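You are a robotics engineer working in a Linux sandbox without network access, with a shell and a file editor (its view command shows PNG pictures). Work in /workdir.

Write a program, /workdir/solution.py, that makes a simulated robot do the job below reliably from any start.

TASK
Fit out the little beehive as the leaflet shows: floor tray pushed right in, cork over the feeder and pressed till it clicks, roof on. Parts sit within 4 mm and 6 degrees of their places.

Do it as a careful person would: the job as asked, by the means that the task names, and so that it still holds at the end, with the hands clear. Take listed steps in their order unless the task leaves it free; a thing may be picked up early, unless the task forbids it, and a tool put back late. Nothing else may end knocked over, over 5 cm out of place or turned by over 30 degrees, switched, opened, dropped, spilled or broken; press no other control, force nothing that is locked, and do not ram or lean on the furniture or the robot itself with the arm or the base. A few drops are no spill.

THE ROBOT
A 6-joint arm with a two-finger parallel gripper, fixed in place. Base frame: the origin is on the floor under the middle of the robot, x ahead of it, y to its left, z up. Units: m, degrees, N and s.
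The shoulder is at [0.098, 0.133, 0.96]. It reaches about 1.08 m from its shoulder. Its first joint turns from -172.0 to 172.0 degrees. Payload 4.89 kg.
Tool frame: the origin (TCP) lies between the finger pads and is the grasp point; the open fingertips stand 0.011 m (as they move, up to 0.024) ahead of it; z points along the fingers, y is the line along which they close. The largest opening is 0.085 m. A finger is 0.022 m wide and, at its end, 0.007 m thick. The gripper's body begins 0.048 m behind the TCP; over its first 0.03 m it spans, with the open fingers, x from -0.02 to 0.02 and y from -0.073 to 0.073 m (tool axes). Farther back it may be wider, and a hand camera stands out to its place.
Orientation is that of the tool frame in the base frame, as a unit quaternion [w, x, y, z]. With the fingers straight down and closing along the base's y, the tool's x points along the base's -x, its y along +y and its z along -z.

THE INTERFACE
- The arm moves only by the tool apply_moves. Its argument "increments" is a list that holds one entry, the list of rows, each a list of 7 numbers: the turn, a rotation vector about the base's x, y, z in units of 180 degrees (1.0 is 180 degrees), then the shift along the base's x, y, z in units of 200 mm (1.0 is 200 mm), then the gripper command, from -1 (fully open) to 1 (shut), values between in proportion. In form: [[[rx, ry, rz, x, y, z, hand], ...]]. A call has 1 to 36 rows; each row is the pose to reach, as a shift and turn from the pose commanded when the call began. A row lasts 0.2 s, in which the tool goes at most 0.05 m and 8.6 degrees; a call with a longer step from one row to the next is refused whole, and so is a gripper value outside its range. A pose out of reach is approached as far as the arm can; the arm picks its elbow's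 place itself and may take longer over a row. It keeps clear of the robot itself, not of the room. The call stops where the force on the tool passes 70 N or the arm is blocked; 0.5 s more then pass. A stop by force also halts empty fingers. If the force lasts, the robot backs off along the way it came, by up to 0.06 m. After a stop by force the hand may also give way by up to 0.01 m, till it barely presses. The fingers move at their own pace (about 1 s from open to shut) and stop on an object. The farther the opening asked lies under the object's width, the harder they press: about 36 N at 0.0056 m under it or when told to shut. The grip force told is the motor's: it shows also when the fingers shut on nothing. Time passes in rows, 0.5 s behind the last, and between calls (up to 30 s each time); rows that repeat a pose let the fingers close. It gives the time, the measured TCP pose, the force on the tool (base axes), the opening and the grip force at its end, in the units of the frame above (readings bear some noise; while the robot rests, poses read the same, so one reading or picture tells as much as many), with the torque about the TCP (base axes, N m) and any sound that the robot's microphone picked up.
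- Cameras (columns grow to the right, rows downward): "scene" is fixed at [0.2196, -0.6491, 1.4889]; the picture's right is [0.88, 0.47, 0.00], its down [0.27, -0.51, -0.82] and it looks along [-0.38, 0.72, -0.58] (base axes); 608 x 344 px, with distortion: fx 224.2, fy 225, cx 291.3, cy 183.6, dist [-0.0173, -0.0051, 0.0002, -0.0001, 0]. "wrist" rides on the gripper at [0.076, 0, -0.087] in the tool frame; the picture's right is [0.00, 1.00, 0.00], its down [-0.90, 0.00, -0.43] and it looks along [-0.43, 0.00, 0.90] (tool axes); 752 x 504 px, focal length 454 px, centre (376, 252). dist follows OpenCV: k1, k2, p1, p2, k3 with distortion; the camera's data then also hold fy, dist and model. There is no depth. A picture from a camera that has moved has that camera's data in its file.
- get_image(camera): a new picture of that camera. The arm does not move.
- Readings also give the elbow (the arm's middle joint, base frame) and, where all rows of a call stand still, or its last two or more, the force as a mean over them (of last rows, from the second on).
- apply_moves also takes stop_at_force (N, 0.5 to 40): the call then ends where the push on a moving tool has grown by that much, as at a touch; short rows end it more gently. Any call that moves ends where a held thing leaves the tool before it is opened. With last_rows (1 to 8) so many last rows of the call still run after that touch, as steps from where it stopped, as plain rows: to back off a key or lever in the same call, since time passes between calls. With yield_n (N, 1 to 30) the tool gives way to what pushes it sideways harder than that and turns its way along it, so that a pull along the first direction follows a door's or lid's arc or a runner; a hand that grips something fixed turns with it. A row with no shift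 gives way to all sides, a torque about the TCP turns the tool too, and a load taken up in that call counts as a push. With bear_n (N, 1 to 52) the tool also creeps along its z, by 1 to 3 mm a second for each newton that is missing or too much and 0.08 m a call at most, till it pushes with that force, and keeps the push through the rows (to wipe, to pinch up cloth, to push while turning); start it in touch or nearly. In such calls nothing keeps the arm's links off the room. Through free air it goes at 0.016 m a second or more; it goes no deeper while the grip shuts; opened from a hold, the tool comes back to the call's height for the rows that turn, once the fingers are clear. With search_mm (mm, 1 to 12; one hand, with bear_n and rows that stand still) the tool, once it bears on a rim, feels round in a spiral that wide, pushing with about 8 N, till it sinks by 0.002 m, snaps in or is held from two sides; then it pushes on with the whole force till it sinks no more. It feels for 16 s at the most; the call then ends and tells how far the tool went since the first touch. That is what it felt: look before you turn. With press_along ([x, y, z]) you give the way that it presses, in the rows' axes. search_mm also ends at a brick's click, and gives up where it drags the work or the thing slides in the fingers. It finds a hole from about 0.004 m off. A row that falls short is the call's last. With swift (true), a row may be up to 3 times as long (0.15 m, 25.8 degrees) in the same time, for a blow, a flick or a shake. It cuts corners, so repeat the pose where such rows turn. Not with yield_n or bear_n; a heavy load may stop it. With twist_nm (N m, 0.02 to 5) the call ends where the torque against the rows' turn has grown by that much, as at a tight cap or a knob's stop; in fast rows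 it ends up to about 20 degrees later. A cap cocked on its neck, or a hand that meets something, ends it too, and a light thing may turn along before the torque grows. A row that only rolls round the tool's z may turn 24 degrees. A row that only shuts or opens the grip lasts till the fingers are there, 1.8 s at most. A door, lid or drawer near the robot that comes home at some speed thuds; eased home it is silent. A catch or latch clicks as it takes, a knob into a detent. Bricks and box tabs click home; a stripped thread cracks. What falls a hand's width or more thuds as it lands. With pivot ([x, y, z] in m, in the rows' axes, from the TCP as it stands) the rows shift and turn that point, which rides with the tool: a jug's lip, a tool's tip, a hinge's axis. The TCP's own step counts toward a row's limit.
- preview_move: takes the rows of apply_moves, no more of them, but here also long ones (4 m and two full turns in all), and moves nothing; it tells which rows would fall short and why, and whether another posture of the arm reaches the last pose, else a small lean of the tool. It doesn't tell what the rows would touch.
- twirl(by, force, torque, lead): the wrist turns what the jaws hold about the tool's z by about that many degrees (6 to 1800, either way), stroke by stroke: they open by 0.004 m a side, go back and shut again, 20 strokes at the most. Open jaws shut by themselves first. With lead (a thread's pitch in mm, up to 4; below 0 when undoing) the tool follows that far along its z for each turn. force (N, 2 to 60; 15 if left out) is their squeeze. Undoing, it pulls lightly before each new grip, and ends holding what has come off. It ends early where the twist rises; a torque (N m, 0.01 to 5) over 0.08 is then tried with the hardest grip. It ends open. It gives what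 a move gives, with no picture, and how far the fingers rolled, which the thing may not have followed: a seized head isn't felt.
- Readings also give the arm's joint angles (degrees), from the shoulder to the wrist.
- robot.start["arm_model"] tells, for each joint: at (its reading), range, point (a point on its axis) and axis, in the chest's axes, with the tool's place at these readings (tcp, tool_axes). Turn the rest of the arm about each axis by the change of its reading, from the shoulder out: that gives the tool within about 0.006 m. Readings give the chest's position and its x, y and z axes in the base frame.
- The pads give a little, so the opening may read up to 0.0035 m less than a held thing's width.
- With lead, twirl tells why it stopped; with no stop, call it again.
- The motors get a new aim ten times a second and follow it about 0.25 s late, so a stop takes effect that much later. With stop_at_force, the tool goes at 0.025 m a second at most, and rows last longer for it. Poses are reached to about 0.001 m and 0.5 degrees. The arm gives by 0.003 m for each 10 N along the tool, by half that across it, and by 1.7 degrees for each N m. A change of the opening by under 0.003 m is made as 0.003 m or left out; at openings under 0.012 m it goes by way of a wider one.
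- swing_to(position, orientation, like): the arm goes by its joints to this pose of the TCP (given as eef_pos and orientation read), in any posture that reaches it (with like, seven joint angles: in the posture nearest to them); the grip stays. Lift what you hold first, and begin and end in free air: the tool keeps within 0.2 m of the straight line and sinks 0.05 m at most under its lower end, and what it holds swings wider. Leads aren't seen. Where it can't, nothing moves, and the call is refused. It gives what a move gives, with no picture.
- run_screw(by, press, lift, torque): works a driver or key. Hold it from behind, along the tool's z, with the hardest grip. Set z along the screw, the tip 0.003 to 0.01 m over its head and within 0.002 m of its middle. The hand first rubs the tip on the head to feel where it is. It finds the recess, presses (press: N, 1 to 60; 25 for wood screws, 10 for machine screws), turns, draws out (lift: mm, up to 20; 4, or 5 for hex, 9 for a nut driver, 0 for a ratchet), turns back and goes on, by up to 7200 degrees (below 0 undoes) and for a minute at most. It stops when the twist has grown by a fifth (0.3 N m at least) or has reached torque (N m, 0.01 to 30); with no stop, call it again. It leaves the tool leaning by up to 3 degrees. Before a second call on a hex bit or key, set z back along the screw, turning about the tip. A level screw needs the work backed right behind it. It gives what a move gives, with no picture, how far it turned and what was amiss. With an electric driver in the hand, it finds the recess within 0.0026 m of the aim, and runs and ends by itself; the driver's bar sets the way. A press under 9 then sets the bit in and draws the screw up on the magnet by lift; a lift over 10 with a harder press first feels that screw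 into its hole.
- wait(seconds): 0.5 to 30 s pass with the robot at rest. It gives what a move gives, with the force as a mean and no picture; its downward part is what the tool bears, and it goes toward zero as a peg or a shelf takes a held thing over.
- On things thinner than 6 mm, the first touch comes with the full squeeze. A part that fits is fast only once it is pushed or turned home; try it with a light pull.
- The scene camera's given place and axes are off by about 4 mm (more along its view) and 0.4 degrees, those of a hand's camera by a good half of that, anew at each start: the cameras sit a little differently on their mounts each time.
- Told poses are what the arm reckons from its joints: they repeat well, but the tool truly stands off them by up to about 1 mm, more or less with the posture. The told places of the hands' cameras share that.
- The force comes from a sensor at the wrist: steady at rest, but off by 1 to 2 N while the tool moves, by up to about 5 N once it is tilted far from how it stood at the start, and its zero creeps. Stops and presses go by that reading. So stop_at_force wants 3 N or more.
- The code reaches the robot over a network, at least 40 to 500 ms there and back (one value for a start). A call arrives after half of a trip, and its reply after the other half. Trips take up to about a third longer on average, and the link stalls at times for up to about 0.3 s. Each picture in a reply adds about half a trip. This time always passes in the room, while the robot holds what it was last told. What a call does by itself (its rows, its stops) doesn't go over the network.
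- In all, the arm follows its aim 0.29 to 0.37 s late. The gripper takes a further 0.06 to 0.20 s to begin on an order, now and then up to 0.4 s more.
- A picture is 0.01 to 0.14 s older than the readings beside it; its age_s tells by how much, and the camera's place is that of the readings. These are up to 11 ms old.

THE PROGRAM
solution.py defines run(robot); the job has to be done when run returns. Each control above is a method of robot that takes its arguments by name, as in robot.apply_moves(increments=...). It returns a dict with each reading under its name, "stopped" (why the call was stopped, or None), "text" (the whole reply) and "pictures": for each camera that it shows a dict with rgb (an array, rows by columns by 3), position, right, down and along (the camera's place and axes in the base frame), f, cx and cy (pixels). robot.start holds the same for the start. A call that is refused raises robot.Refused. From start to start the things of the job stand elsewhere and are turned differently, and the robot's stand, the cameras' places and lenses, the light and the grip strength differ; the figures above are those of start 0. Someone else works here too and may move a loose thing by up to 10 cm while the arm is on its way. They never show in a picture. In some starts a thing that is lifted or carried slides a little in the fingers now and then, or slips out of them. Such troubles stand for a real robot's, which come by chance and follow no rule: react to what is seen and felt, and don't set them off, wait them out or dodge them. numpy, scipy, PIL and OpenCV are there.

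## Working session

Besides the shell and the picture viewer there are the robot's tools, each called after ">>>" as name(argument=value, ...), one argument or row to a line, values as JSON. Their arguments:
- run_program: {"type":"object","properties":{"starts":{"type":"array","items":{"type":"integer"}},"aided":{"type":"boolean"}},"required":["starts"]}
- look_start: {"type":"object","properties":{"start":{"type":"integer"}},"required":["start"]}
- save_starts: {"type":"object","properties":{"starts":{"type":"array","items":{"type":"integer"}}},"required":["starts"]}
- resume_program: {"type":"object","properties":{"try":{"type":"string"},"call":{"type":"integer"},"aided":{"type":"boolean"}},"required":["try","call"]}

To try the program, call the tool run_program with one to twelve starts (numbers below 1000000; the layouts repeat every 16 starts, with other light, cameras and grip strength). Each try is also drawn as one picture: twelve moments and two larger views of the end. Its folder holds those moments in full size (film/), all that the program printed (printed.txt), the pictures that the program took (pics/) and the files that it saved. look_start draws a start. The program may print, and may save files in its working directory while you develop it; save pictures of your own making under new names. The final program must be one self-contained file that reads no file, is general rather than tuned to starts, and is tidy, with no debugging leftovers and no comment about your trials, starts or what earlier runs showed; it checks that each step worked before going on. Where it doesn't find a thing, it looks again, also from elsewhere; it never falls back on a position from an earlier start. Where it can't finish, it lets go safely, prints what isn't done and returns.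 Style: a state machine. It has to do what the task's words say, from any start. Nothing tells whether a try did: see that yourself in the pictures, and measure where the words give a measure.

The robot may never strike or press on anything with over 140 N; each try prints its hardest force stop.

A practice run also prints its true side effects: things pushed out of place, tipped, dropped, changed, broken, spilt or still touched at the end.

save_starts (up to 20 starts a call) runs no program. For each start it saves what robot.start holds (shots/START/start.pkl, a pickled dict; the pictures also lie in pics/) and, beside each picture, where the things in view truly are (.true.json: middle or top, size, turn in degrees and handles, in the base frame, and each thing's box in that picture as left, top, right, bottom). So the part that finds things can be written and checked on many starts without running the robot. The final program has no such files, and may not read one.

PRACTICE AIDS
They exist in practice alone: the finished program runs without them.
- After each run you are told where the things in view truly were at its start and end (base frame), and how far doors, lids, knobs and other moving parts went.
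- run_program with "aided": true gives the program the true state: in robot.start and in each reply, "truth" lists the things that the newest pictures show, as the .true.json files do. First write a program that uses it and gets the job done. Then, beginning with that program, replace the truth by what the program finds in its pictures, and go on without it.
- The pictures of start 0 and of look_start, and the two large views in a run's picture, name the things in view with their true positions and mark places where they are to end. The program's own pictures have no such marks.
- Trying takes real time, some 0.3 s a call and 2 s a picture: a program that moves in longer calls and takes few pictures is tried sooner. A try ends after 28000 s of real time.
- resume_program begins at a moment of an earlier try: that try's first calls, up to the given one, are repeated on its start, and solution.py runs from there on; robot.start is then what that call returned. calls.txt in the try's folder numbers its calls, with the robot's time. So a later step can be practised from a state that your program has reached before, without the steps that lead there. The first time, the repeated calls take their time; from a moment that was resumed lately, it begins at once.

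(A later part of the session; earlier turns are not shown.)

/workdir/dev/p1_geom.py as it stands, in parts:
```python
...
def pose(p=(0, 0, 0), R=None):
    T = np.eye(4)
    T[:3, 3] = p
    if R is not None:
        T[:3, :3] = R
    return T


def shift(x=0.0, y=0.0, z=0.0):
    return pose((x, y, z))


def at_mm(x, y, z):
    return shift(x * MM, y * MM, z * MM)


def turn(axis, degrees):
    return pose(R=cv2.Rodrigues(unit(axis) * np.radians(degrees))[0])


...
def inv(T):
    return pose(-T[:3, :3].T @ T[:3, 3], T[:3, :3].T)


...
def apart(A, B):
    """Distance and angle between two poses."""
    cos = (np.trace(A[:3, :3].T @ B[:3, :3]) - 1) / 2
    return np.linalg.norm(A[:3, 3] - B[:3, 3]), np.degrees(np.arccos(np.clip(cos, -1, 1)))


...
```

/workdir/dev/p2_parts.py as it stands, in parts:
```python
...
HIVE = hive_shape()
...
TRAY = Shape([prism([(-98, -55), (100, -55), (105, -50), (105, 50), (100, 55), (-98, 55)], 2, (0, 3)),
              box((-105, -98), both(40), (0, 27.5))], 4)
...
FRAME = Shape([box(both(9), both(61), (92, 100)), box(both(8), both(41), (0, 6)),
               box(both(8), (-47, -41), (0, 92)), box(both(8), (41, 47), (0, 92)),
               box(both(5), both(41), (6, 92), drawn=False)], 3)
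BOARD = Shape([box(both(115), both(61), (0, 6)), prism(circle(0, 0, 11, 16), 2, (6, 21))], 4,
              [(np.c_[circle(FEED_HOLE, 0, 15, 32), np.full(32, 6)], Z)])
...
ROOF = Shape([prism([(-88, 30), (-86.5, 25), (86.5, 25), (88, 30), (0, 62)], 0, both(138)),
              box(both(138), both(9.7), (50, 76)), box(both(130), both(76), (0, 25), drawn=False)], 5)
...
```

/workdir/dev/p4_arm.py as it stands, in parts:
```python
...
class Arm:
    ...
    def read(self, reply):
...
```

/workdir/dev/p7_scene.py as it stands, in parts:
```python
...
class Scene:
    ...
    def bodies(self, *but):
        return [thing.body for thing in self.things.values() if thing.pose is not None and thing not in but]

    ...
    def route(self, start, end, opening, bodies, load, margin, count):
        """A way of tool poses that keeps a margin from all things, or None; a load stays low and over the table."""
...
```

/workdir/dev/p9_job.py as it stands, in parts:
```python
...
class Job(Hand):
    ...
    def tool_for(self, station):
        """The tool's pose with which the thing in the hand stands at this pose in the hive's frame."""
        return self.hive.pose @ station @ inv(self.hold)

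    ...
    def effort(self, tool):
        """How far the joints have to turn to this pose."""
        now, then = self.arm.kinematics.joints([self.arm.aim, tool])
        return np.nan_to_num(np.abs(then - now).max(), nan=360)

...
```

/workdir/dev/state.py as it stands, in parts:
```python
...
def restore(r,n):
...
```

```bash
cd /workdir; cat dev/p8_skills.py dev/dbg.py dev/drop1.py
```

```text
# ---------------------------------------------------------------- looking, taking and setting down

class Trouble(Exception):
    """Something didn't go as it should; the step may be tried again."""


STANDOFF = 0.09
SNUG = np.array([0.5, 5, 2]) * MM
FIRM = (0.3, 0.3, 0.3, 0.2, 0.2, 0.2)
SURVEY = ([(b, 1.0, 0.58, 55) for b in (-14, 12, 38, 64)] + [(b, 0.6, 0.5, 74) for b in (72, 46, 20, -6)]
          + [(b, 0.42, 0.42, 86) for b in (15, 55)])
SECOND_SURVEY = [(b, 0.85, 0.48, 72) for b in (-28, -3, 22, 47, 72)] + [(b, 0.48, 0.45, 85) for b in (60, 25, -10)]


class Hand:
    """The robot's skills: it looks at things, takes them, carries them and lets them go."""

    def __init__(self, robot):
        self.arm = Arm(robot)
        self.scene = Scene(self.arm.kinematics)
        self.view = None
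        self.held = self.hold = self.taken = self.grasp = self.origin = None

    @property
    def load(self):
        return None if self.held is None else (self.held.shape, self.hold)

    def in_sight(self, tool, *but):
        """The bodies that may hide others, with the one in the hand at this pose of the tool."""
        carried = [] if self.held in (None, *but) else [(self.held.shape, tool @ self.hold)]
        return self.scene.bodies(self.held, *but) + carried

    # moving

    def go(self, way, **options):
        """Follows a way that should be free."""
        stopped = self.arm.follow(way, **options)
        self.check_hold()
        if stopped:
            raise Trouble(f"the arm was stopped: {stopped}")

    def feel(self, target, speed, force=4.0):
        """Goes slowly toward a pose; tells whether something was in the way."""
        stopped = self.arm.follow([target], speed=speed, spin=10, stop_at_force=force)
        self.check_hold()
        return bool(stopped)

    def check_hold(self):
        if self.held is not None and self.arm.opening < max(0.6 * self.grasp.width - MM, 0.8 * MM):
            thing, self.held = self.held, None
            thing.pose, thing.lost = self.scene.fallen(thing, self.arm.tool @ self.hold), True
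            raise Trouble(f"the {thing.name} slipped out of the fingers")

    def travel(self, target):
        """Goes to a pose by a way round the things, with as much room to spare as there is."""
        bodies = self.scene.bodies(self.held)
        tries = ((0.05, 6), (0.025, 50), (0.01, 50)) if self.held is None else ((0.02, 50), (0.01, 100))
        for margin, count in tries:
            way = self.scene.route(self.arm.aim, target, self.arm.opening, bodies, self.load, margin, count)
            if way is not None:
                return self.go(way, speed=0.2 if self.held is None else 0.14)
        raise Trouble("there is no free way")

    def lift(self, height):
        self.go([self.scene.raised(self.arm.aim, self.arm.aim[2, 3] + height)], speed=0.05)

    # looking

    def look(self):
        self.view = self.arm.picture()
        return self.view

    def sweep(self, stations):
        """Pictures from high above the table, toward points given by their bearing and range from the robot."""
        kinematics, views = self.arm.kinematics, []
        for bearing, reach, distance, pitch in stations:
            target = viewing(move(planar(*kinematics.shoulder[:2], bearing), (reach, 0, 0)), distance, bearing, pitch)
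            if self.scene.table is None:
                self.go(kinematics.links(np.linspace(*kinematics.joints([self.arm.aim, target]), 30))[-1])
            else:
                self.travel(target)
            self.arm.open_to(WIDEST)
            views.append(self.look())
        return views

    def views_of(self, thing, distance, count=1):
        """Pictures from where much of the thing shows, the later ones from other sides."""
        bodies, options, views = self.scene.bodies(), [], []
        now = self.arm.kinematics.joints(self.arm.aim)[0]
        for heading, pitch, extra in itertools.product(range(0, 360, 30), (85, 65, 50, 38), (0, 0.08)):
            T = viewing(thing.middle, distance + extra, heading, pitch)
            if self.scene.room([T], WIDEST, bodies).min() > 0.025:
                shown = 0 if thing.lost else len(self.view.seen_from(T).visible(*thing.body, self.in_sight(T, thing)))
                effort = np.abs(self.arm.kinematics.joints(T)[0] - now).max() / 700 + 2 * extra + abs(pitch - 65) / 150
                options.append(((shown + 1) * (1 - effort), T))
        while options and len(views) < count:
            T = max(options, key=lambda o: o[0])[1]
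            options = [o for o in options if apart(o[1], T)[1] > 70]
            self.travel(T)
            self.arm.open_to(WIDEST)
            views.append(self.look())
        return views

    def refit(self, thing, views, start=None, sigmas=None):
        """Follows the thing's pose in new pictures; tells whether it is still about where it was."""
        T = thing.pose if start is None else start
        if sigmas is None and abs(T[2, 3] - TABLE) < 2.5 * MM and tilt_of(T) < 2:
            T, sigmas = levelled(T), (8, 8, 0.3, 0.03, 0.03, 5)
        elif sigmas is None and tilt_of(T) < 3.5:
            T, sigmas = planar(*T[:2, 3], yaw_of(T), T[2, 3]), (4, 5, 1, 0.1, 0.7, 2)
        others = self.in_sight(self.arm.tool, thing)
        T, match, count = search(views, thing.shape, T, sigmas or (6, 6, 6, 3, 3, 3), others)
        note("refit", thing, T, match, count)
        if match < 0.36 + 0.22 * np.exp(-count / 300) or count < 20:
            return False
        self.scene.place(thing, T)
        return True

    def spot(self, thing, views, near):
        """Tries to make out a thing in these pictures: in its holder, where it has been or was bound, or elsewhere."""
        if thing.holder is not None:
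            return (self.refit(thing.holder, views) or self.spot(thing.holder, views, near)) and self.refit(thing, views)
        if any(self.refit(thing, views, T) for T in thing.haunts):
            return True
        T = self.scene.seek(thing, views, near) if self.scene.looks(thing)[1] is not None else None
        if T is not None:
            self.scene.place(thing, T)
        return T is not None

    def find(self, thing):
        """Looks for a thing that isn't where it was: round its last place, then all over the table."""
        near = thing.middle
        if not (self.spot(thing, self.views_of(thing, 0.38, 2), near)
                or any(self.spot(thing, self.sweep(stations), None) for stations in (SURVEY, SECOND_SURVEY))):
            raise Trouble(f"the {thing.name} isn't to be seen")
        note("found", thing, thing.pose)

    def verify(self, thing, views):
        """Makes sure of a thing's pose; tells whether these pictures were enough."""
        if self.refit(thing, views):
            return True
        self.find(thing)
        return False

    def check_load(self):
        """Measures in a new picture how the thing sits in the fingers; it has slid only if the picture says so clearly."""
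        thing, view = self.held, self.look()
        pivot = inv(self.hold) @ shift(z=0.015)
        best = fit([view], thing.shape, view.tool @ self.taken, FIRM, (), (4, 3, 3, 2, 2, 1.5), pivot)
        score, count = edge_match([view], thing.shape, best)
        note("hold", thing, best, score, count, inv(pivot) @ inv(self.taken) @ inv(view.tool) @ best @ pivot)
        for scale, start in ((1, self.hold), (1, inv(self.grasp.pose)), (2.5, self.hold), (2.5, None), (5, self.hold), (1, None)):
            T, match, count = search([view], thing.shape, best if start is None else view.tool @ start, scale * thing.play, (), pivot)
            if match > score + 0.05 and count > 20:
                note("slid", thing, match, count, inv(pivot) @ inv(self.taken) @ inv(view.tool) @ T @ pivot)
                best, score, self.taken = T, match, inv(view.tool) @ T
            if score > 0.7:
                break
        self.hold = inv(view.tool) @ best

    # taking and setting down

    def way_in(self, T, grasp, bodies):
        """How the open hand can come to this grasp of a thing at T: from what offset, with what room; or None."""
        at = T @ grasp.entry
        if (self.arm.kinematics.reaches([at]) and (self.scene.room([at], grasp.opening, bodies) > SNUG).all()
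                and self.scene.room([at], grasp.width + 2 * MM, bodies[:-1])[0] > 0):
            along = -at[:3, 2]
            over = self.scene.raised(at, at[2, 3] + 0.07)[:3, 3] - at[:3, 3]
            for back in (STANDOFF * along, (STANDOFF * along + over) / 2, over):
                room = self.scene.room(straight(shift(*back) @ at, at), grasp.opening, bodies)
                if (room > SNUG).all() and abs(back @ at[:3, 1]) < 0.03:
                    return back, room
        return None

    def choose(self, thing, T, grasps, usable=bool):
        """The best grasp that the thing allows at the pose T and for which usable is true, and the offset to come from."""
        bodies = self.scene.bodies(thing, *self.scene.contents(thing)) + [(thing.shape, T)]
        now, options = self.arm.kinematics.joints(self.arm.aim)[0], []
        for grasp in grasps:
            way = self.way_in(T, grasp, bodies)
            if way is not None:
                q = self.arm.kinematics.joints(T @ grasp.entry)[0]
                cramped = max(0.0, 1 - way[1][1] / 0.02) / 2 + max(0.0, 1 - q[2] / 30) / 2
                options.append((grasp.cost + cramped + np.nan_to_num(np.abs(q - now).max()) / 900, grasp, way[0]))
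        return next((o[1:] for o in sorted(options, key=lambda o: o[0]) if usable(o[1])), None)

    def pick(self, thing, grasps, usable):
        """Takes the thing with a grasp for which usable is true; tells False if there is none."""
        if thing.lost:
            self.find(thing)
        for _ in range(5):
            choice, before = self.choose(thing, thing.pose, grasps, usable), thing.pose
            if choice is None:
                return False
            grasp, back = choice
            note("grasp", thing, grasp.pose, grasp.cost, back)
            self.travel(shift(*back) @ thing.pose @ grasp.entry)
            self.arm.open_to(grasp.opening)
            if self.verify(thing, [self.look()]) and np.all(np.less(apart(before, thing.pose), (5 * MM, 5))):
                self.close_on(thing, grasp, back)
                return True
        raise Trouble(f"the {thing.name} doesn't stay where it is seen")

    def close_on(self, thing, grasp, back):
        at = thing.pose @ grasp.entry
        near = shift(*(0.032 * unit(back))) @ at
        self.go([near], speed=0.1)
        self.arm.settle(near, [(0, 0, 0.03)], 0.7 * MM, (1, 1, 1))
        _, match, count = search([self.look()], *thing.body, (1.5,) * 6, self.scene.bodies(thing), keep=0)
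        note("near", match, count)
        if (match > 0.45 or count < 20) and not self.feel(at, 0.02, 6):
            self.arm.open_to(0.0)
            note("grip", thing, self.arm.opening, self.arm.reply["gripper_force"], self.arm.force)
            if max(grasp.width - 4.5 * MM, 0.8 * MM) < self.arm.opening < grasp.width + 5 * MM:
                self.held, self.grasp, self.hold = thing, grasp, inv(self.arm.tool) @ thing.pose
                self.taken = self.hold
                self.origin, thing.holder, thing.haunts = thing.pose, None, [thing.pose]
                return
            self.arm.open_to(grasp.opening)
        thing.lost = True
        self.go([shift(*back) @ at], speed=0.1)
        raise Trouble(f"the fingers missed the {thing.name}")

    def release(self, opening):
        """Lets go, and draws the fingers back."""
        thing, self.held = self.held, None
        self.scene.place(thing, self.arm.tool @ self.hold)
        self.arm.open_to(opening)
        self.go([self.arm.aim @ shift(z=-0.03), self.scene.raised(self.arm.aim @ shift(z=-STANDOFF), 0)], speed=0.08)
        thing.haunts = [thing.pose]

    def can_leave(self, thing, grasp, T):
        """Whether the thing, held so, can be set down at the pose T."""
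        at = T @ grasp.pose
        way = [shift(z=0.03) @ at, shift(z=1.5 * MM) @ at, at @ shift(z=-0.04), at @ shift(z=-STANDOFF)]
        bodies = self.scene.bodies(thing, *self.scene.contents(thing))
        return bool((self.scene.room(way, grasp.opening, bodies) > SNUG + (0, 6 * MM, 0)).all())

    def set_down(self, T, height=0.012):
        """Brings what is held down on the table at the pose T."""
        self.travel(shift(z=height) @ T @ inv(self.hold))
        self.feel(shift(z=-4 * MM) @ T @ inv(self.hold), 0.008)

    def put_back(self):
        """Returns what is held to where it was taken from."""
        self.set_down(self.origin, 0.03)
        self.release(self.grasp.opening)

    def free_spots(self, thing, goal):
        """Poses on the table for a thing on its way to a goal, the roomiest and handiest first."""
        points, room = self.scene.free_cells(0.03, self.scene.bodies(thing), 0.055)
        reach, to_thing, to_goal = (np.linalg.norm((points - p)[:, :2], axis=1)
                                    for p in (self.arm.kinematics.shoulder, thing.middle, goal))
        cost = 0.5 * np.abs(reach - 0.62) + 0.3 * (to_thing + to_goal) - 4 * np.minimum(room, thing.shape.radius + 0.04)
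        chosen = []
        for point in points[np.argsort(cost)]:
            if all(np.linalg.norm(point - c) > 0.07 for c in chosen):
                chosen.append(point)
        return [planar(*point[:2], yaw) for point in chosen[:16] for yaw in range(0, 360, 30)]

    def lay_anew(self, thing, wanted):
        """Lays the thing down so that one of the wanted grasps can be had, or else in a way that is a step toward that."""
        spots, others = self.free_spots(thing, self.scene.things["hive"].middle), self.scene.bodies(thing)
        for lay in thing.lays:
            places = (S for S in spots if self.scene.is_free(thing.shape, S @ lay.rest, others) and self.choose(thing, S @ lay.rest, wanted))
            places = list(itertools.islice(places, 50))

            @functools.cache
            def landing(grasp):
                options = ((S @ T, S @ lay.rest) for T in lay.releases if grasp.clears_table(T) for S in places)
                return next((pair for pair in options if self.can_leave(thing, grasp, pair[0])), None)

            if self.pick(thing, lay.grasps, landing):
                T, after = landing(self.grasp)
                self.lift(0.03)
                self.check_load()
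                self.set_down(T)
                self.release(min(self.grasp.opening + 15 * MM, WIDEST))
                thing.pose, thing.haunts = after, [after]
                self.verify(thing, self.views_of(thing, 0.2 + thing.shape.radius))
                return
            wanted = list(itertools.islice(filter(landing, sorted(lay.grasps, key=lambda g: g.cost)), 40))
        raise Trouble(f"the {thing.name} can't be taken")

    def take(self, thing, usable):
        """Lifts the thing with a grasp for which usable is true, laying it anew first as often as it takes."""
        for _ in range(5):
            if self.pick(thing, thing.grasps, usable):
                self.lift(0.04 if thing.shape.high[2] > 0.08 else 0.025)
                return self.check_load()
            self.lay_anew(thing, list(filter(usable, thing.grasps)))
        raise Trouble(f"the {thing.name} doesn't come to lie so that it can be taken")

import pickle, time
np.set_printoptions(precision=3,suppress=True,linewidth=200)
_n=[0]; _A=[None]; _calls=[0]; LOUD=[True]; _log=open('log.txt','w')
def _fmt(a):
    if isinstance(a,Thing): return a.name
    if isinstance(a,np.ndarray) and a.shape==(4,4):
        return '[%s|%s]'%(' '.join('%.1f'%x for x in a[:3,3]*1000),' '.join('%.1f'%x for x in np.degrees(rotvec(a))))
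    if isinstance(a,(float,np.floating)): return '%.4g'%a
    return str(a)
def note(*a):
    if a[0]=='refit': a=(a[0],a[1],inv(a[1].pose)@a[2])+a[3:]
    if a[0]=='hold': a=a[:2]+a[3:]
    print('#%d v%d t%.0f'%(_calls[0],_n[0]-1,_A[0].reply.get('time',0) if _A[0] else 0),*map(_fmt,a),file=_log,flush=True)
def _picture(self):
    o=self.robot.get_image(camera="wrist"); P=o['pictures']['wrist']; _calls[0]+=1
    J=globals().get('_J')
    st=None if J is None else dict(poses={n:t.pose for n,t in J.things.items()},held=J.held and J.held.name,hold=J.hold)
    pickle.dump(dict(pic={k:v for k,v in P.items()},truth=o.get('truth'),p=self.tool[:3,3],R=self.tool[:3,:3],opening=self.opening,q=self.reply['joint angles'],mount=self.mount.error.copy(),state=st),open(f'v_{_n[0]:03d}.pkl','wb'))
    v=View(P,self.tool,self.opening,self.mount); v.n=_n[0]; v.truth=o.get('truth'); _n[0]+=1
    return v
Arm.picture=_picture
_read=Arm.read
def _rd(self,reply):
    _A[0]=self; r=_read(self,reply); _calls[0]+=1
    extra={k:v for k,v in reply.items() if k not in('time','eef_pos','orientation','force','moment','opening','gripper_force','joint angles','elbow','chest position','chest axes','stopped','text','pictures','truth','arm_model') and v is not None}
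    extra={k:v for k,v in extra.items() if not k.startswith(('mean','joints allow','stopped'))}
    st=reply.get('stopped') or ''
    if extra or (st and 'changed by as much' not in st): note('   reply',st[:150],np.array(reply['force']),extra or '')
    print(_calls[0]-1,reply.get('text'),file=_txt,flush=True)
    return r
_txt=open('replies.txt','w')
Arm.read=_rd

_init=Job.__init__
def _ji(self,robot):
    global _J
    _init(self,robot); _J=self
Job.__init__=_ji

def run(robot):
    job=Job(robot); job.survey(); rng=np.random.default_rng(int(abs(job.hive.pose[0,3])*1e7)%100000)
    L=[rng.choice(['floor tray','feeder','crown board']),rng.choice(['frame 1','frame 2','excluder']),rng.choice(['gate','cork']),rng.choice(['frame 4','frame 3','roof'])]
    for name in L:
        t=job.things[name]
        try:
            if not job.pick(t,side_grasps()+skewed_grasps()+end_grasps() if name=='gate' else t.grasps,bool): print('no grasp',name); continue
            job.lift(0.04); H=job.hive.pose
            if name=='floor tray': S=[at_mm(-50,200,20)@turn(Z,a) for a in range(0,360,90)]
            elif name=='gate': S=[at_mm(0,200,20)@turn(Z,a)@resting(GATE,turn(X,b)) for b in (-32,69) for a in range(0,360,45)]
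            else: f=FITTINGS[name]; S=[f.above@f.seat@T for T in t.turns+[turn(Z,180)]]
            way=None
            for s in sorted(S,key=lambda s:job.effort(job.tool_for(s))):
                way=job.scene.route(job.arm.aim,job.tool_for(s),job.arm.opening,job.scene.bodies(t),job.load,0.02,50)
                if way is not None: break
            if way is None: print('no way',name); job.put_back(); continue
            k=max(2,int(len(way)*rng.uniform(0.15,0.95))); job.go(way[:k],speed=0.14)
            job.arm.open_to(min(job.grasp.width+0.02,WIDEST)); job.arm.run([job.arm.aim]*3)
            T=job.arm.tool@job.hold; job.held=None; t.pose,t.lost=job.scene.fallen(t,T),True
            job.arm.follow([job.scene.raised(job.arm.aim,job.arm.aim[2,3]+0.06)],speed=0.1)
        except Trouble as e:
            print(name,e); T=t.pose
            if job.held: job.recover(); continue
        n0=_n[0]
        try: job.views_of(t,0.36,4)
        except Trouble as e: print(e)
        note('DROP',name.replace(' ','_'),n0,_n[0],T)
```

```bash
cd /workdir; cat dev/p9_job.py
```

```text
# ---------------------------------------------------------------- the job

class Fitting:
    """How a part goes down into the hive (mm).

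    Its seat, where it comes from, the heights over the seat at which it may catch, the points of it that have to be
    in line and how closely, and how far over the seat it is let go where the fingers can't follow it down.
    """

    def __init__(self, seat, above, catches, points, tolerance, gap=0.0):
        self.seat, self.above, self.catches, self.gap = seat, at_mm(*above), catches, gap
        self.points, self.tolerance = np.array(points) * MM, tolerance * MM

    def stations(self, seat):
        return [self.above @ seat, at_mm(0, 0, max(self.catches) + 5) @ seat, at_mm(0, 0, self.gap) @ seat]

    def heights(self):
        """Heights over the seat for the way down, close together where the part could catch."""
        heights, end = [max(self.catches) + 5.0], self.gap or -3.5
        while heights[-1] > end:
            step = 1.2 if any(-2 < heights[-1] - c < 6 for c in (*self.catches, 0)) else 4
            heights.append(max(heights[-1] - step, end))
        return heights + heights[-1:]


FITTINGS = {
    "gate": Fitting(at_mm(ENTRANCE, -68.3, FLOOR) @ turn(X, 0.8), (0, -14, 48), (40,), [(-30, 0, 0), (30, 0, 0)], 0.35),
    "excluder": Fitting(at_mm(GROOVE, 0, FLOOR), (0, 0, 132), (120, 113.5, 101), [(0, -55, 0), (0, 55, 0)], 0.35),
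    "feeder": Fitting(at_mm(FEEDER_BAY, 0, FLOOR), (0, 0, 132), (120, 113.5, 101), [(0, -55, 0), (0, 55, 0)], 0.5),
    **{f"frame {i + 1}": Fitting(at_mm(x, 0, LEDGE - 92), (0, 0, 121), (109, 17, 10.5, 6), [(0, -61, 92), (0, 61, 92)], 0.4, 4.5)
       for i, x in enumerate(FRAME_SLOTS[::-1])},
    "crown board": Fitting(at_mm(0, 0, BOARD_REST), (0, 0, 20), (6,), [(-115, 0, 0), (115, 0, 0)], 0.45),
    "cork": Fitting(at_mm(FEED_HOLE, 0, BOARD_REST), (0, 0, 25), (6,), [(0, 0, 0)], 0.4),
    "roof": Fitting(at_mm(0, 0, 129), (0, 0, 45), (17,), [(-120, 0, 0), (120, 0, 0)], 0.55)}
TRAY_HOME, TRAY_LET_GO, TRAY_OUTSIDE = at_mm(-23.5, 0, 8), at_mm(-93, 0, 10), at_mm(-239, 0, 10.5)
NUDGES = [(0, 0), (0, 0), (0.7, 0.4), (-0.7, -0.4), (0.7, -0.8), (-0.7, 0.8)]
TRAY_NUDGES = [(0, 0), (0, -2.2), (0, 2.5), (1, -1), (-1, 1)]


class Job(Hand):
    """The leaflet's steps. Each state's method tells whether its step is done, and is entered anew until it is."""

    def __init__(self, robot):
        super().__init__(robot)
        self.things = self.scene.things
        self.hive, self.tray, self.gate, self.cork = (self.things[name] for name in ("hive", "floor tray", "gate", "cork"))

    def survey(self):
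        scene, mount, views = self.scene, self.arm.mount, []
        for stations in (SURVEY, SECOND_SURVEY):
            views += self.sweep(stations)
            if scene.hue is None:
                scene.hue = table_hue(views)
                line_up(mount, views)
                calibrate(mount, views, [])
            for thing in self.things.values():
                if thing.name == "rack":
                    large = [t for t in self.things.values() if t.pose is not None and t.shape.radius > 0.08 and t.holder is None]
                    for t, T in zip(large, calibrate(mount, views, [t.body for t in large])):
                        scene.place(t, T)
                if thing.pose is None and thing.holder is None and (T := scene.seek(thing, views)) is not None:
                    scene.place(thing, T)
            missing = [t.name for t in self.things.values() if t.pose is None and t.grasps]
            if not missing:
                scene.table = TableMap(views, scene.hue, scene.bodies())
                return True
        raise Trouble(f"not to be seen: {', '.join(missing)}")

    # the hive's place

    def fits(self, thing, grasp, stations, H, but=(), spare=0.0):
        """Whether the thing, held so, can go through these poses in the frame H of the hive."""
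        way = [T @ grasp.pose for a, b in zip(stations, stations[1:]) for T in straight(H @ a, H @ b, 0.02)]
        if not self.arm.kinematics.reaches(way + [way[-1] @ shift(z=-0.04)]):
            return False
        seated = [t for t in self.scene.contents(self.hive) if t is not thing]
        outside = self.scene.bodies(thing, self.hive, *seated, *but)
        inside = [(HIVE, H)] + [(t.shape, H @ t.seat) for t in seated]
        return bool((self.scene.room(way, grasp.loosened, outside, (thing.shape, inv(grasp.pose))) > SNUG + (spare, spare, 0)).all()
                    and (self.scene.room(way, grasp.loosened, inside) > SNUG).all())

    def pushes(self, H, spare=0.0):
        """Tool poses, in the tray's frame, with which the shut fingers can push it home."""
        bodies = self.scene.bodies(self.tray, self.hive) + [(HIVE, H)]
        for lean, roll in itertools.product((50, 42, 58), (180, 90, -90, 0)):
            ahead = 11 * np.cos(np.radians(lean)) if roll in (0, 180) else 7 * np.cos(np.radians(lean))
            P = at_mm(-105 - ahead, 0, 9) @ pointing(0, lean, roll) @ shift(z=-tip_ahead(0))
            way = straight(H @ at_mm(-12, 0, 0) @ TRAY_LET_GO @ P @ shift(z=-0.04), H @ TRAY_LET_GO @ P)
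            if (self.scene.room(way + straight(way[-1], H @ TRAY_HOME @ P), 0.0, bodies) > SNUG + (0, spare, 0)).all():
                yield P

    def suits(self, H, spare):
        """Whether the hive, standing at H, leaves room to put in the tray and the gate, as far as they aren't in."""
        tray, gate, fitting = self.tray, self.gate, FITTINGS["gate"]
        return ((tray.holder is self.hive
                 or any(self.fits(tray, g, [TRAY_OUTSIDE, TRAY_LET_GO], H, spare=spare) for g in tray.grasps if g.cost < 0.1)
                 and next(self.pushes(H, spare), None) is not None)
                and any(self.fits(gate, g, fitting.stations(fitting.seat), H, [tray], spare)
                        for g in gate.grasps if g.cost < 0.15 and g.pose[2, 0] < 0))

    def place_for_hive(self):
        """The nearest pose for the hive that suits, stands clear of the rest and leaves the low parts within reach."""
        hive, scene = self.hive, self.scene
        x, y, yaw = *hive.pose[:2, 3], yaw_of(hive.pose)
        others = scene.bodies(hive, *scene.contents(hive))
        low = np.array([move(t.pose, t.grasps[0].pose[:3, 3]) for t in self.things.values()
                        if t.grasps and t.holder is None and t.shape.high[2] < 0.08]) * (1, 1, 0) + (0, 0, TABLE + 0.022)
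        cells = scene.free_cells(0.02, others, 0.08)[0]
        places = np.array([(*cell[:2], yaw + angle) for cell in cells for angle in range(-180, 180, 15)]).reshape(-1, 3)
        reach = np.linalg.norm(places[:, :2] - self.arm.kinematics.shoulder[:2], axis=1)
        cost = np.hypot(places[:, 0] - x, places[:, 1] - y) / 0.1 + np.abs(places[:, 2] - yaw) / 120 + np.abs(reach - 0.65) / 0.15
        for H in planars(places[np.argsort(cost)]):
            if (scene.is_free(HIVE, H, others) and HIVE.depth(move(inv(H), low)).min() > 0.06 and self.suits(H, 0.012)
                    and self.choose(hive, hive.pose, hive.grasps, lambda g: self.can_leave(hive, g, H))):
                return H
        raise Trouble("there is no place for the hive")

    def make_room(self):
        """Stands the hive where its tray slot and its front are free, and measures it and the camera's mount there."""
        hive = self.hive
        if not self.suits(hive.pose, 0.004):
            H = self.place_for_hive()
            note("hive to", H, hive.pose)
            if not self.pick(hive, hive.grasps, lambda g: self.can_leave(hive, g, H)):
                return False
            self.lift(0.012)
            self.set_down(H)
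            self.release(self.grasp.opening)
            self.scene.place(hive, H)
        views = self.views_of(hive, 0.3, 3)
        if not self.verify(hive, views):
            return False
        self.scene.place(hive, calibrate(self.arm.mount, views, [hive.body])[0])
        note("mount", self.arm.mount.error * np.r_[[1000] * 3, [57.3] * 3], hive.pose)
        return self.suits(hive.pose, 0.0)

    def tool_for(self, station):
        """The tool's pose with which the thing in the hand stands at this pose in the hive's frame."""
        return self.hive.pose @ station @ inv(self.hold)

    def offset(self, seat, T):
        """Where the pose T lies from a seat in the hive."""
        return inv(seat) @ inv(self.hive.pose) @ T

    def sight_of_hive(self, tool):
        """How many of the hive's edge points that show from here past the load fix its place, in the weaker direction."""
        k = self.view.seen_from(tool).visible(*self.hive.body, self.in_sight(tool, self.hive))
        return np.sum(1 - np.abs(HIVE.tangents[k, :2]), 0).min()

    def peek(self, tool):
        """Measures the hive from a place beside this pose, where the load doesn't hide it."""
        bodies, best = self.scene.bodies(self.held), (25, None)
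        for radius, rise in itertools.product((0.05, 0.09, 0.14, 0.2), (0.003, 0.04)):
            for T in (shift(x, y, rise) @ tool for x, y in circle(0, 0, radius, 12)):
                if self.scene.room([T], self.arm.opening, bodies, self.load).min() > 0.01:
                    worth = min(self.sight_of_hive(T), 120) / (1 + 4 * radius + self.scene.hazard(T, self.load) / 3)
                    best = max(best, (worth, T), key=lambda b: b[0])
        if best[1] is not None:
            self.travel(best[1])
            self.check_load()
            if not self.refit(self.hive, [self.view]):
                raise Trouble("the hive isn't where it was")

    def hover(self, station):
        """Brings what is held to a pose by the hive, and makes sure there of the hive and of the hold."""
        blind = self.sight_of_hive(self.tool_for(station)) < 45
        note("sight", self.sight_of_hive(self.tool_for(station)))
        if blind and self.held is not self.tray:
            self.peek(self.tool_for(station))
        for _ in range(3):
            if np.dot(apart(self.arm.aim, self.tool_for(station)), (1, MM)) > 3 * MM:
                self.travel(self.tool_for(station))
            self.check_load()
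            if np.any(np.greater(apart(inv(self.hold), self.grasp.pose), (8 * MM, 10))):
                raise Trouble(f"the {self.held.name} has slid in the fingers")
            if not self.refit(self.hive, [self.view], sigmas=(0.5, 0.5, 0.3, 0.03, 0.03, 0.3) if blind else None) and not blind:
                raise Trouble("the hive isn't where it was")
            if np.dot(apart(self.arm.aim, self.tool_for(station)), (1, MM)) < 12 * MM:
                return
        raise Trouble(f"the {self.held.name} can't be brought in line")

    # the floor tray

    def insert_tray(self):
        tray, hive = self.tray, self.hive
        if not self.suits(hive.pose, 0.0):
            self.make_room()
        self.take(tray, lambda g: self.fits(tray, g, [TRAY_OUTSIDE, TRAY_LET_GO], hive.pose))
        for nudge in TRAY_NUDGES:
            aside = at_mm(0, *nudge)
            self.hover(at_mm(-6, 0, 0) @ TRAY_OUTSIDE)
            outside = self.tool_for(aside @ TRAY_OUTSIDE)
            self.go([outside], speed=0.03)
            self.arm.settle(outside, move(self.hold, [(0.105, 0, 0), (-0.1, 0, 0)]), 0.7 * MM, (1, 1, 0.5))
            tray.haunts.append(hive.pose @ at_mm(0, 0, -2) @ TRAY_LET_GO)
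            self.feel(self.tool_for(aside @ TRAY_LET_GO), 0.02)
            note("tray in", self.offset(TRAY_LET_GO, self.arm.tool @ self.hold))
            if self.offset(TRAY_LET_GO, self.arm.tool @ self.hold)[0, 3] > -4 * MM:
                self.release(self.grasp.loosened)
                tray.holder, tray.seat = hive, inv(hive.pose) @ tray.pose
                return True
            self.go([outside], speed=0.04)
        raise Trouble("the floor tray doesn't go into its slot")

    def push_tray(self):
        tray, hive = self.tray, self.hive
        P = next(self.pushes(hive.pose), None)
        if P is None:
            raise Trouble("there is no room to push the floor tray")
        start = at_mm(tray.seat[0, 3] / MM - 8, 0, 11) @ P
        self.travel(hive.pose @ start @ shift(z=-0.04))
        self.arm.open_to(0)
        if not self.verify(hive, [self.look()]):
            return False
        self.go([hive.pose @ start], speed=0.06)
        self.feel(hive.pose @ at_mm(3, 0, 3) @ TRAY_HOME @ P, 0.012)
        felt = self.offset(TRAY_HOME, self.arm.tool @ inv(P))[0, 3]
        back = shift(*(-0.012 * hive.pose[:3, 0])) @ self.arm.aim
        self.go([back, back @ shift(z=-0.07)], speed=0.06)
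        self.arm.open_to(WIDEST)
        tray.seat = shift(min(felt, 0)) @ TRAY_HOME
        self.verify(hive, [self.look()])
        seen = self.refit(tray, [self.view], sigmas=(6, 1, 1, 0.3, 0.3, 0.5))
        note("tray home", felt, seen, self.offset(TRAY_HOME, tray.pose))
        return (self.offset(TRAY_HOME, tray.pose)[0, 3] if seen else felt) > -1.5 * MM

    # the gate

    def insert_gate(self):
        gate, fitting = self.gate, FITTINGS["gate"]

        def usable(grasp):
            return self.fits(gate, grasp, fitting.stations(fitting.seat), self.hive.pose)

        if not self.suits(self.hive.pose, 0.0):
            self.make_room()
        self.take(gate, usable)
        return self.lower(gate, fitting, fitting.seat)

    # the parts that go in from above

    def insert(self, name):
        thing, fitting = self.things[name], FITTINGS[name]
        base = self.things["crown board"].seat @ inv(FITTINGS["crown board"].seat) if thing is self.cork else UPRIGHT

        def seat_for(grasp):
            seats = sorted((base @ fitting.seat @ T for T in thing.turns), key=lambda S: self.effort(self.hive.pose @ S @ grasp.pose))
            return next((S for S in seats if self.fits(thing, grasp, fitting.stations(S), self.hive.pose)), None)

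        self.take(thing, lambda g: seat_for(g) is not None)
        self.arm.clicked &= thing is not self.cork
        return self.lower(thing, fitting, seat_for(self.grasp))

    def effort(self, tool):
        """How far the joints have to turn to this pose."""
        now, then = self.arm.kinematics.joints([self.arm.aim, tool])
        return np.nan_to_num(np.abs(then - now).max(), nan=360)

    def lower(self, thing, fitting, seat):
        """Lowers the thing in the hand to its seat, slowly where it could catch, lets go and checks how it sits."""
        for nudge in NUDGES:
            self.hover(fitting.above @ seat)
            thing.haunts.append(self.hive.pose @ seat)
            way = [self.tool_for(at_mm(*nudge, h) @ seat) for h in fitting.heights()]
            self.go(way[:1], speed=0.05)
            self.arm.settle(way[0], move(self.hold, fitting.points), fitting.tolerance)
            self.arm.run(way[1:], stop_at_force=4)
            self.check_hold()
            note("lowered", thing, self.offset(seat, self.arm.tool @ self.hold))
            if self.offset(seat, self.arm.tool @ self.hold)[2, 3] < (fitting.gap + 2.5) * MM:
                self.release(self.grasp.loosened)
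                return self.sits(thing, seat)
            self.go([way[0], self.tool_for(fitting.above @ seat)], speed=0.05)
        raise Trouble(f"the {thing.name} doesn't go in")

    def sits(self, thing, seat):
        """Whether the part is seen in its seat."""
        hive = self.hive
        thing.holder, thing.seat = hive, seat
        self.scene.place(hive, hive.pose)
        views = self.views_of(thing, 0.3) if thing.shape.radius > 0.1 else [self.look()]
        self.refit(hive, views)
        seen = self.refit(thing, views, sigmas=(1.5, 1.5, 1.5, 0.5, 0.5, 1))
        distance, angle = apart(hive.pose @ seat, thing.pose)
        note("sits", thing, seen, self.offset(seat, thing.pose))
        if seen and distance < 3.5 * MM and (angle < 4.5 or thing is self.cork):
            thing.seat = inv(hive.pose) @ thing.pose if thing.shape in (BOARD, CORK) else seat
            return True
        thing.holder, thing.lost = None, not seen
        return False

    def press_cork(self):
        hive, cork = self.hive, self.cork
        top = shift(*cork.seat[:2, 3], BOARD_REST * MM + 18 * MM)
        P = min((top @ pointing(0, 0, roll) @ shift(z=-tip_ahead(0)) for roll in range(0, 360, 30)), key=lambda T: self.effort(hive.pose @ T))
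        self.travel(hive.pose @ at_mm(0, 0, 50) @ P)
        if not self.verify(hive, [self.look()]):
            return False
        self.arm.open_to(0)
        self.go([hive.pose @ at_mm(0, 0, 12) @ P], speed=0.05)
        for force in (22, 34):
            self.feel(hive.pose @ at_mm(0, 0, -16) @ P, 0.005, force)
            note("press", force, self.offset(P, self.arm.tool), self.arm.force)
            if self.arm.clicked:
                break
        self.go([hive.pose @ at_mm(0, 0, 80) @ P], speed=0.06)
        self.arm.open_to(WIDEST)
        self.verify(hive, self.views_of(hive, 0.3, 2))
        return self.arm.clicked

    def inspect(self):
        """Looks the hive over from three sides; what shows of its parts has to be in place."""
        hive, views = self.hive, self.views_of(self.hive, 0.3, 3)
        if not self.verify(hive, views):
            return False
        for part in (self.tray, self.gate, self.things["roof"]):
            if self.refit(part, views, sigmas=(2, 2, 2, 1, 1, 1)):
                distance, angle = apart(hive.pose @ part.seat, part.pose)
                note("inspect", part, self.offset(part.seat, part.pose))
                if distance > 4 * MM or angle > 6:
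                    raise Trouble(f"the {part.name} isn't in its place")
        return True

    # troubles

    def recover(self):
        """Brings the hand out of touch, and lets go of what it holds where that is safe."""
        self.arm.follow([self.scene.raised(self.arm.aim, self.arm.aim[2, 3] + 0.01)], speed=0.03)
        try:
            if self.held is not None:
                self.put_back()
        except Trouble:
            if self.held is not None:
                self.arm.follow([shift(z=-0.4) @ self.arm.aim], speed=0.02, stop_at_force=4)
                self.release(self.grasp.opening)

    def resume(self):
        """After a trouble, makes sure of the hive before the step is taken again."""
        if self.scene.table is not None:
            self.verify(self.hive, self.views_of(self.hive, 0.3, 2))

    def leave_off(self):
        """Takes the hand up out of the way."""
        self.arm.follow([self.scene.raised(self.arm.aim, TABLE + 0.35)], speed=0.1)


STATES = [("look over the table", Job.survey), ("make room round the hive", Job.make_room),
          ("put the floor tray in", Job.insert_tray), ("push the floor tray home", Job.push_tray),
          ("put the gate in", Job.insert_gate),
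          *[(f"put the {name} in", functools.partial(Job.insert, name=name)) for name in list(FITTINGS)[1:-1]],
          ("press the cork till it clicks", Job.press_cork), ("put the roof on", functools.partial(Job.insert, name="roof")),
          ("check the hive", Job.inspect)]
TRIES = 7


def run(robot):
    job, state, tries, troubled = Job(robot), 0, 0, False
    while state < len(STATES) and tries < TRIES:
        task, enter = STATES[state]
        note("STATE", task)
        try:
            if troubled:
                job.resume()
            done, troubled = enter(job), False
        except (Trouble, robot.Refused) as trouble:
            print(f"While trying to {task}: {trouble}.")
            note("TROUBLE", trouble)
            job.recover()
            done, troubled = False, True
        state, tries = (state + 1, 0) if done else (state, tries + 1)
    job.leave_off()
    left = [task for task, _ in STATES[state:]]
    print(f"Not done: {'; '.join(left)}." if left else "The hive is fitted out.")
```

```bash
cd /workdir/runs; for s in 32 38; do echo == $s; ls 023_start$s | head -20; cat 023_start$s/printed.txt | tail -20; tail -8 023_start$s/log.txt; tail -3 023_start$s/calls.txt; done; cat /workdir/dev/state.py /workdir/dev/show.py /workdir/dev/ld.py
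```

```text
== 32
calls.txt
film
film.png
log.txt
pics
printed.txt
replies.txt
solution.py
v_000.pkl
v_001.pkl
v_002.pkl
v_003.pkl
v_004.pkl
v_005.pkl
v_006.pkl
v_007.pkl
v_008.pkl
v_009.pkl
v_010.pkl
v_011.pkl
#21 v9 t30 grasp floor tray [-101.5 0.0 30.0|127.3 127.3 0.0] 0 [0.   0.   0.09]
#24 v10 t62 refit floor tray [0.9 -0.4 -0.4|-0.0 0.0 -0.0] 0.8109 140
#26 v10 t65 settle 1 [0.428 0.289 0.053]
#27 v11 t65 near 0.7836 115
#29 v11 t69 grip floor tray 0.0072 32.5 [-0.22 -0.28  0.32]
27 67.9 s apply_moves
28 69.4 s apply_moves
29 71.1 s apply_moves
== 38
calls.txt
film
film.png
log.txt
pics
printed.txt
replies.txt
solution.py
v_000.pkl
v_001.pkl
v_002.pkl
v_003.pkl
v_004.pkl
v_005.pkl
v_006.pkl
v_007.pkl
v_008.pkl
v_009.pkl
v_010.pkl
v_011.pkl
#21 v9 t29 grasp floor tray [-101.5 0.0 30.0|127.3 127.3 0.0] 0 [ 0.   -0.    0.09]
#24 v10 t64 refit floor tray [0.3 0.2 -0.1|-0.0 0.0 0.0] 0.8764 143
#25 v10 t66 settle 0 [0.605 0.104 0.203]
#26 v11 t66 near 0.8103 114
#28 v11 t70 grip floor tray 0.0068 40.7 [-0.32  0.21  0.21]
26 68.7 s apply_moves
27 70.3 s apply_moves
28 72.0 s apply_moves
# restore(run,n): a Job with the believed state at picture n of a run (offline)
exec(open('/workdir/dev/show.py').read().split("if __name__")[0])
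import time
NS=lambda r:10 if int(r[:3])>21 else 8
def note(*a): pass
class FakeRobot:
    start=ld('/workdir/shots/0/start.pkl')
def restore(r,n):
    J=Job(FakeRobot()); V=oldviews(r,J.arm.mount,range(NS(r))); J.sweep=lambda s:V if s is SURVEY else []; J.view=V[-1]
    v=load(r,n); J.arm.mount.error=v.mount.error; v.mount=J.arm.mount
    st0=load(r,NS(r)).d['state']; J.scene.hue=table_hue(V)
    for k,T in st0['poses'].items(): J.things[k].pose=T
    J.scene.table=TableMap(V,J.scene.hue,J.scene.bodies())
    st=v.d['state']
    for k,T in st['poses'].items(): J.things[k].pose=T
    J.held=J.things[st['held']] if st['held'] else None; J.hold=st['hold']; J.arm.aim=J.arm.tool=v.tool; J.arm.opening=v.opening; J.view=v
    return J
# show.py RUN n n n ... : program's pictures with the believed poses drawn in
exec(open('/workdir/dev/ld.py').read())
def load(run,n):
    d=ld(f'/workdir/runs/{run}/v_{n:03d}.pkl'); m=Mount(); m.error=d['mount']
    v=View(d['pic'],pose(d['p'],d['R']),d['opening'],m); v.d=d; v.truth=d['truth']; v.n=n; return v
KIT=kit()
def believed(v,st=None):
    st=st or v.d['state']; out={n:(KIT[n].shape,T) for n,T in st['poses'].items() if T is not None and n in KIT}
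    if st['held']: out[st['held']]=(KIT[st['held']].shape,v.tool@st['hold'])
    return out
if __name__=='__main__':
    run=sys.argv[1]; ims=[]; plain='-p' in sys.argv; ns=[int(a) for a in sys.argv[2:] if a!='-p']
    for n in ns:
        v=load(run,n); B=list(believed(v).values())
        im=v.rgb.copy() if plain else draw(v,B,1,others=B); cv2.putText(im,str(n),(5,22),0,0.8,(255,255,255),2); ims.append(im)
    g=grid(ims,2 if len(ims) in(2,4) else min(3,len(ims)))
    if g.shape[1]>1510: g=cv2.resize(g,None,fx=1510/g.shape[1],fy=1510/g.shape[1],interpolation=cv2.INTER_AREA)
    sv(g)
import glob
for _f in sorted(glob.glob('/workdir/dev/p[0-9]_*.py'))+['/workdir/dev/tools.py']: exec(compile(open(_f).read(),_f,'exec'))
def oldviews(run,mount,idx=None):
    V=[]
    for i,f in enumerate(sorted(glob.glob(f'/workdir/runs/{run}/v_*.pkl'))):
        if idx is not None and i not in idx: continue
        d=ld(f); v=View(d['pic'],pose(d['p'],d['R']),d['opening'],mount); v.truth=d['truth']; v.n=i; v.d=d; V.append(v)
    return V
SH={'hive body':HIVE,'floor tray':TRAY,'entrance gate':GATE,'queen excluder':EXCLUDER,'feeder':FEEDER,'comb frame':FRAME,'crown board':BOARD,'hive roof':ROOF,'cork':CORK,'frame holder':RACK,'gate holder':STAND}
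def truths(V):
    D={}
    for v in V:
        for t in v.truth or []:
            if t['name'] not in SH: continue
            sh=SH[t['name']]; c=t['centre']; T=planar(c[0],c[1],t['yaw'],c[2])
            if t['name']=='entrance gate': T=T@turn(X,t['tilt'])
            D[t['name'],tuple(c)]=(t['name'],sh,T@shift(*-sh.middle))
    return list(D.values())
```

```bash
cd /workdir/runs; for s in 33 34 35 36 37 39 42 43 44 45; do echo == $s; cat 023_start$s/printed.txt | tail -12 | cut -c1-200; grep DROP 023_start$s/log.txt; done
```

```text
== 33
#43 v15 t104 DROP crown_board 12 16 [661.8 356.0 910.5|0.0 -0.1 -36.2]
#62 v20 t137 DROP frame_2 18 21 [796.1 96.5 877.3|0.5 -0.0 -38.6]
#77 v23 t168 DROP cork 23 24 [1035.9 65.7 839.2|1.3 1.0 25.4]
#98 v29 t206 DROP frame_4 26 30 [807.1 146.9 967.5|0.1 0.2 -58.2]
== 34
cork there is no free way
no way roof
#43 v15 t106 DROP feeder 12 16 [328.5 514.3 789.4|0.4 0.3 56.4]
#62 v20 t143 DROP frame_2 18 21 [606.7 124.9 907.3|-0.2 0.0 -10.5]
#71 v24 t169 DROP cork 21 25 [959.7 -121.6 739.0|0.0 0.0 -38.4]
== 35
no way floor tray
no way roof
#57 v18 t147 DROP excluder 15 19 [900.4 -157.1 857.3|0.1 0.3 -51.6]
#80 v24 t189 DROP cork 21 25 [804.0 -44.9 899.3|0.3 0.3 -114.1]
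== 36
cork there is no free way
#42 v15 t117 DROP crown_board 12 16 [623.2 326.9 909.4|0.0 0.2 119.9]
#64 v21 t167 DROP frame_2 18 22 [689.0 -4.2 881.7|0.1 -0.0 -12.9]
#73 v25 t196 DROP cork 22 26 [928.4 -294.4 739.9|0.0 -0.1 -9.7]
#95 v31 t249 DROP frame_4 28 32 [673.7 -2.2 966.6|0.0 0.1 2.5]
== 37
no way frame 2
#42 v15 t104 DROP feeder 12 16 [739.4 202.7 909.2|-0.2 0.0 127.9]
#76 v23 t197 DROP cork 20 24 [758.1 119.7 1010.2|-0.1 0.1 129.6]
#98 v29 t247 DROP frame_4 26 30 [672.3 230.7 1017.7|-0.3 -0.1 -53.1]
== 39
#40 v14 t100 DROP crown_board 12 15 [388.0 416.8 789.1|0.3 -0.3 -69.7]
#61 v20 t141 DROP frame_1 17 21 [678.2 111.9 813.2|0.3 -0.0 -40.7]
#80 v25 t186 DROP gate 23 26 [838.0 38.0 866.4|58.1 42.7 63.8]
#101 v31 t227 DROP frame_3 28 32 [689.4 23.8 867.6|0.1 0.0 -56.7]
== 42
no way roof
#43 v15 t90 DROP crown_board 12 16 [652.5 321.6 910.0|-0.1 -0.2 -116.2]
#65 v21 t153 DROP frame_2 18 22 [711.5 152.2 908.4|-0.0 0.3 -33.0]
#87 v27 t226 DROP gate 24 28 [907.6 45.8 843.2|61.3 35.3 50.9]
== 43
#42 v15 t108 DROP crown_board 12 16 [461.5 417.6 836.4|0.2 0.1 70.7]
#65 v21 t156 DROP frame_1 18 22 [647.8 58.4 830.9|-0.3 -0.0 -13.4]
#88 v27 t214 DROP gate 24 28 [504.3 306.1 865.4|43.3 -64.5 -95.2]
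#109 v33 t258 DROP frame_4 30 34 [685.1 -11.7 868.1|-0.1 0.1 -10.7]
== 44
no way excluder
cork the fingers missed the cork
no way roof
#42 v15 t99 DROP feeder 12 16 [689.5 355.7 909.8|0.0 -0.1 -34.6]
#69 v23 t157 DROP cork 20 24 [928.4 -122.0 739.9|-0.0 -0.0 83.6]
== 45
frame 1 the frame 1 slipped out of the fingers
#42 v15 t108 DROP crown_board 12 16 [401.9 512.1 797.7|0.1 0.2 -95.6]
#59 v21 t144 DROP frame_1 18 22 [619.2 81.9 747.6|-0.0 -0.0 -45.0]
#80 v27 t219 DROP gate 24 28 [499.7 114.2 874.7|-28.4 11.1 -22.8]
#99 v32 t256 DROP frame_3 30 33 [630.2 123.6 876.7|-0.2 -0.1 -1.0]
```

```bash
cd /workdir; cat > tmp/d1.py <<'E'
exec(open('/workdir/dev/state.py').read())
import resource
J=restore('023_start32',11); t=J.tray
J.held=t; J.grasp=min(t.grasps,key=lambda g:apart(t.pose@g.pose,J.arm.aim)[1]); at=t.pose@J.grasp.pose; J.hold=inv(J.grasp.pose); J.arm.aim=J.arm.tool=shift(z=0.04)@at; J.arm.opening=0.007
print(len(TRAY.cage),len(FRAME.cage),len(ROOF.cage),len(HIVE.cage),len(BOARD.cage),len(HIVE.planes))
S=[at_mm(-50,200,20)@turn(Z,a) for a in range(0,360,90)]
for s in sorted(S,key=lambda s:J.effort(J.tool_for(s))):
    t0=time.time(); way=J.scene.route(J.arm.aim,J.tool_for(s),J.arm.opening,J.scene.bodies(t),J.load,0.02,50)
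    print(time.time()-t0,way is None,resource.getrusage(0).ru_maxrss/1e3)
E
OMP_NUM_THREADS=1 timeout 500 python3 tmp/d1.py; free -m
```

```text
189 66 302 266 236 180
5.035186767578125 True 903.248
4.383147478103638 True 1035.416
4.51467227935791 True 1035.416
6.616718530654907 True 1169.364
               total        used        free      shared  buff/cache   available
Mem:            3984         461        3340          13         404        3522
Swap:              0           0           0
```

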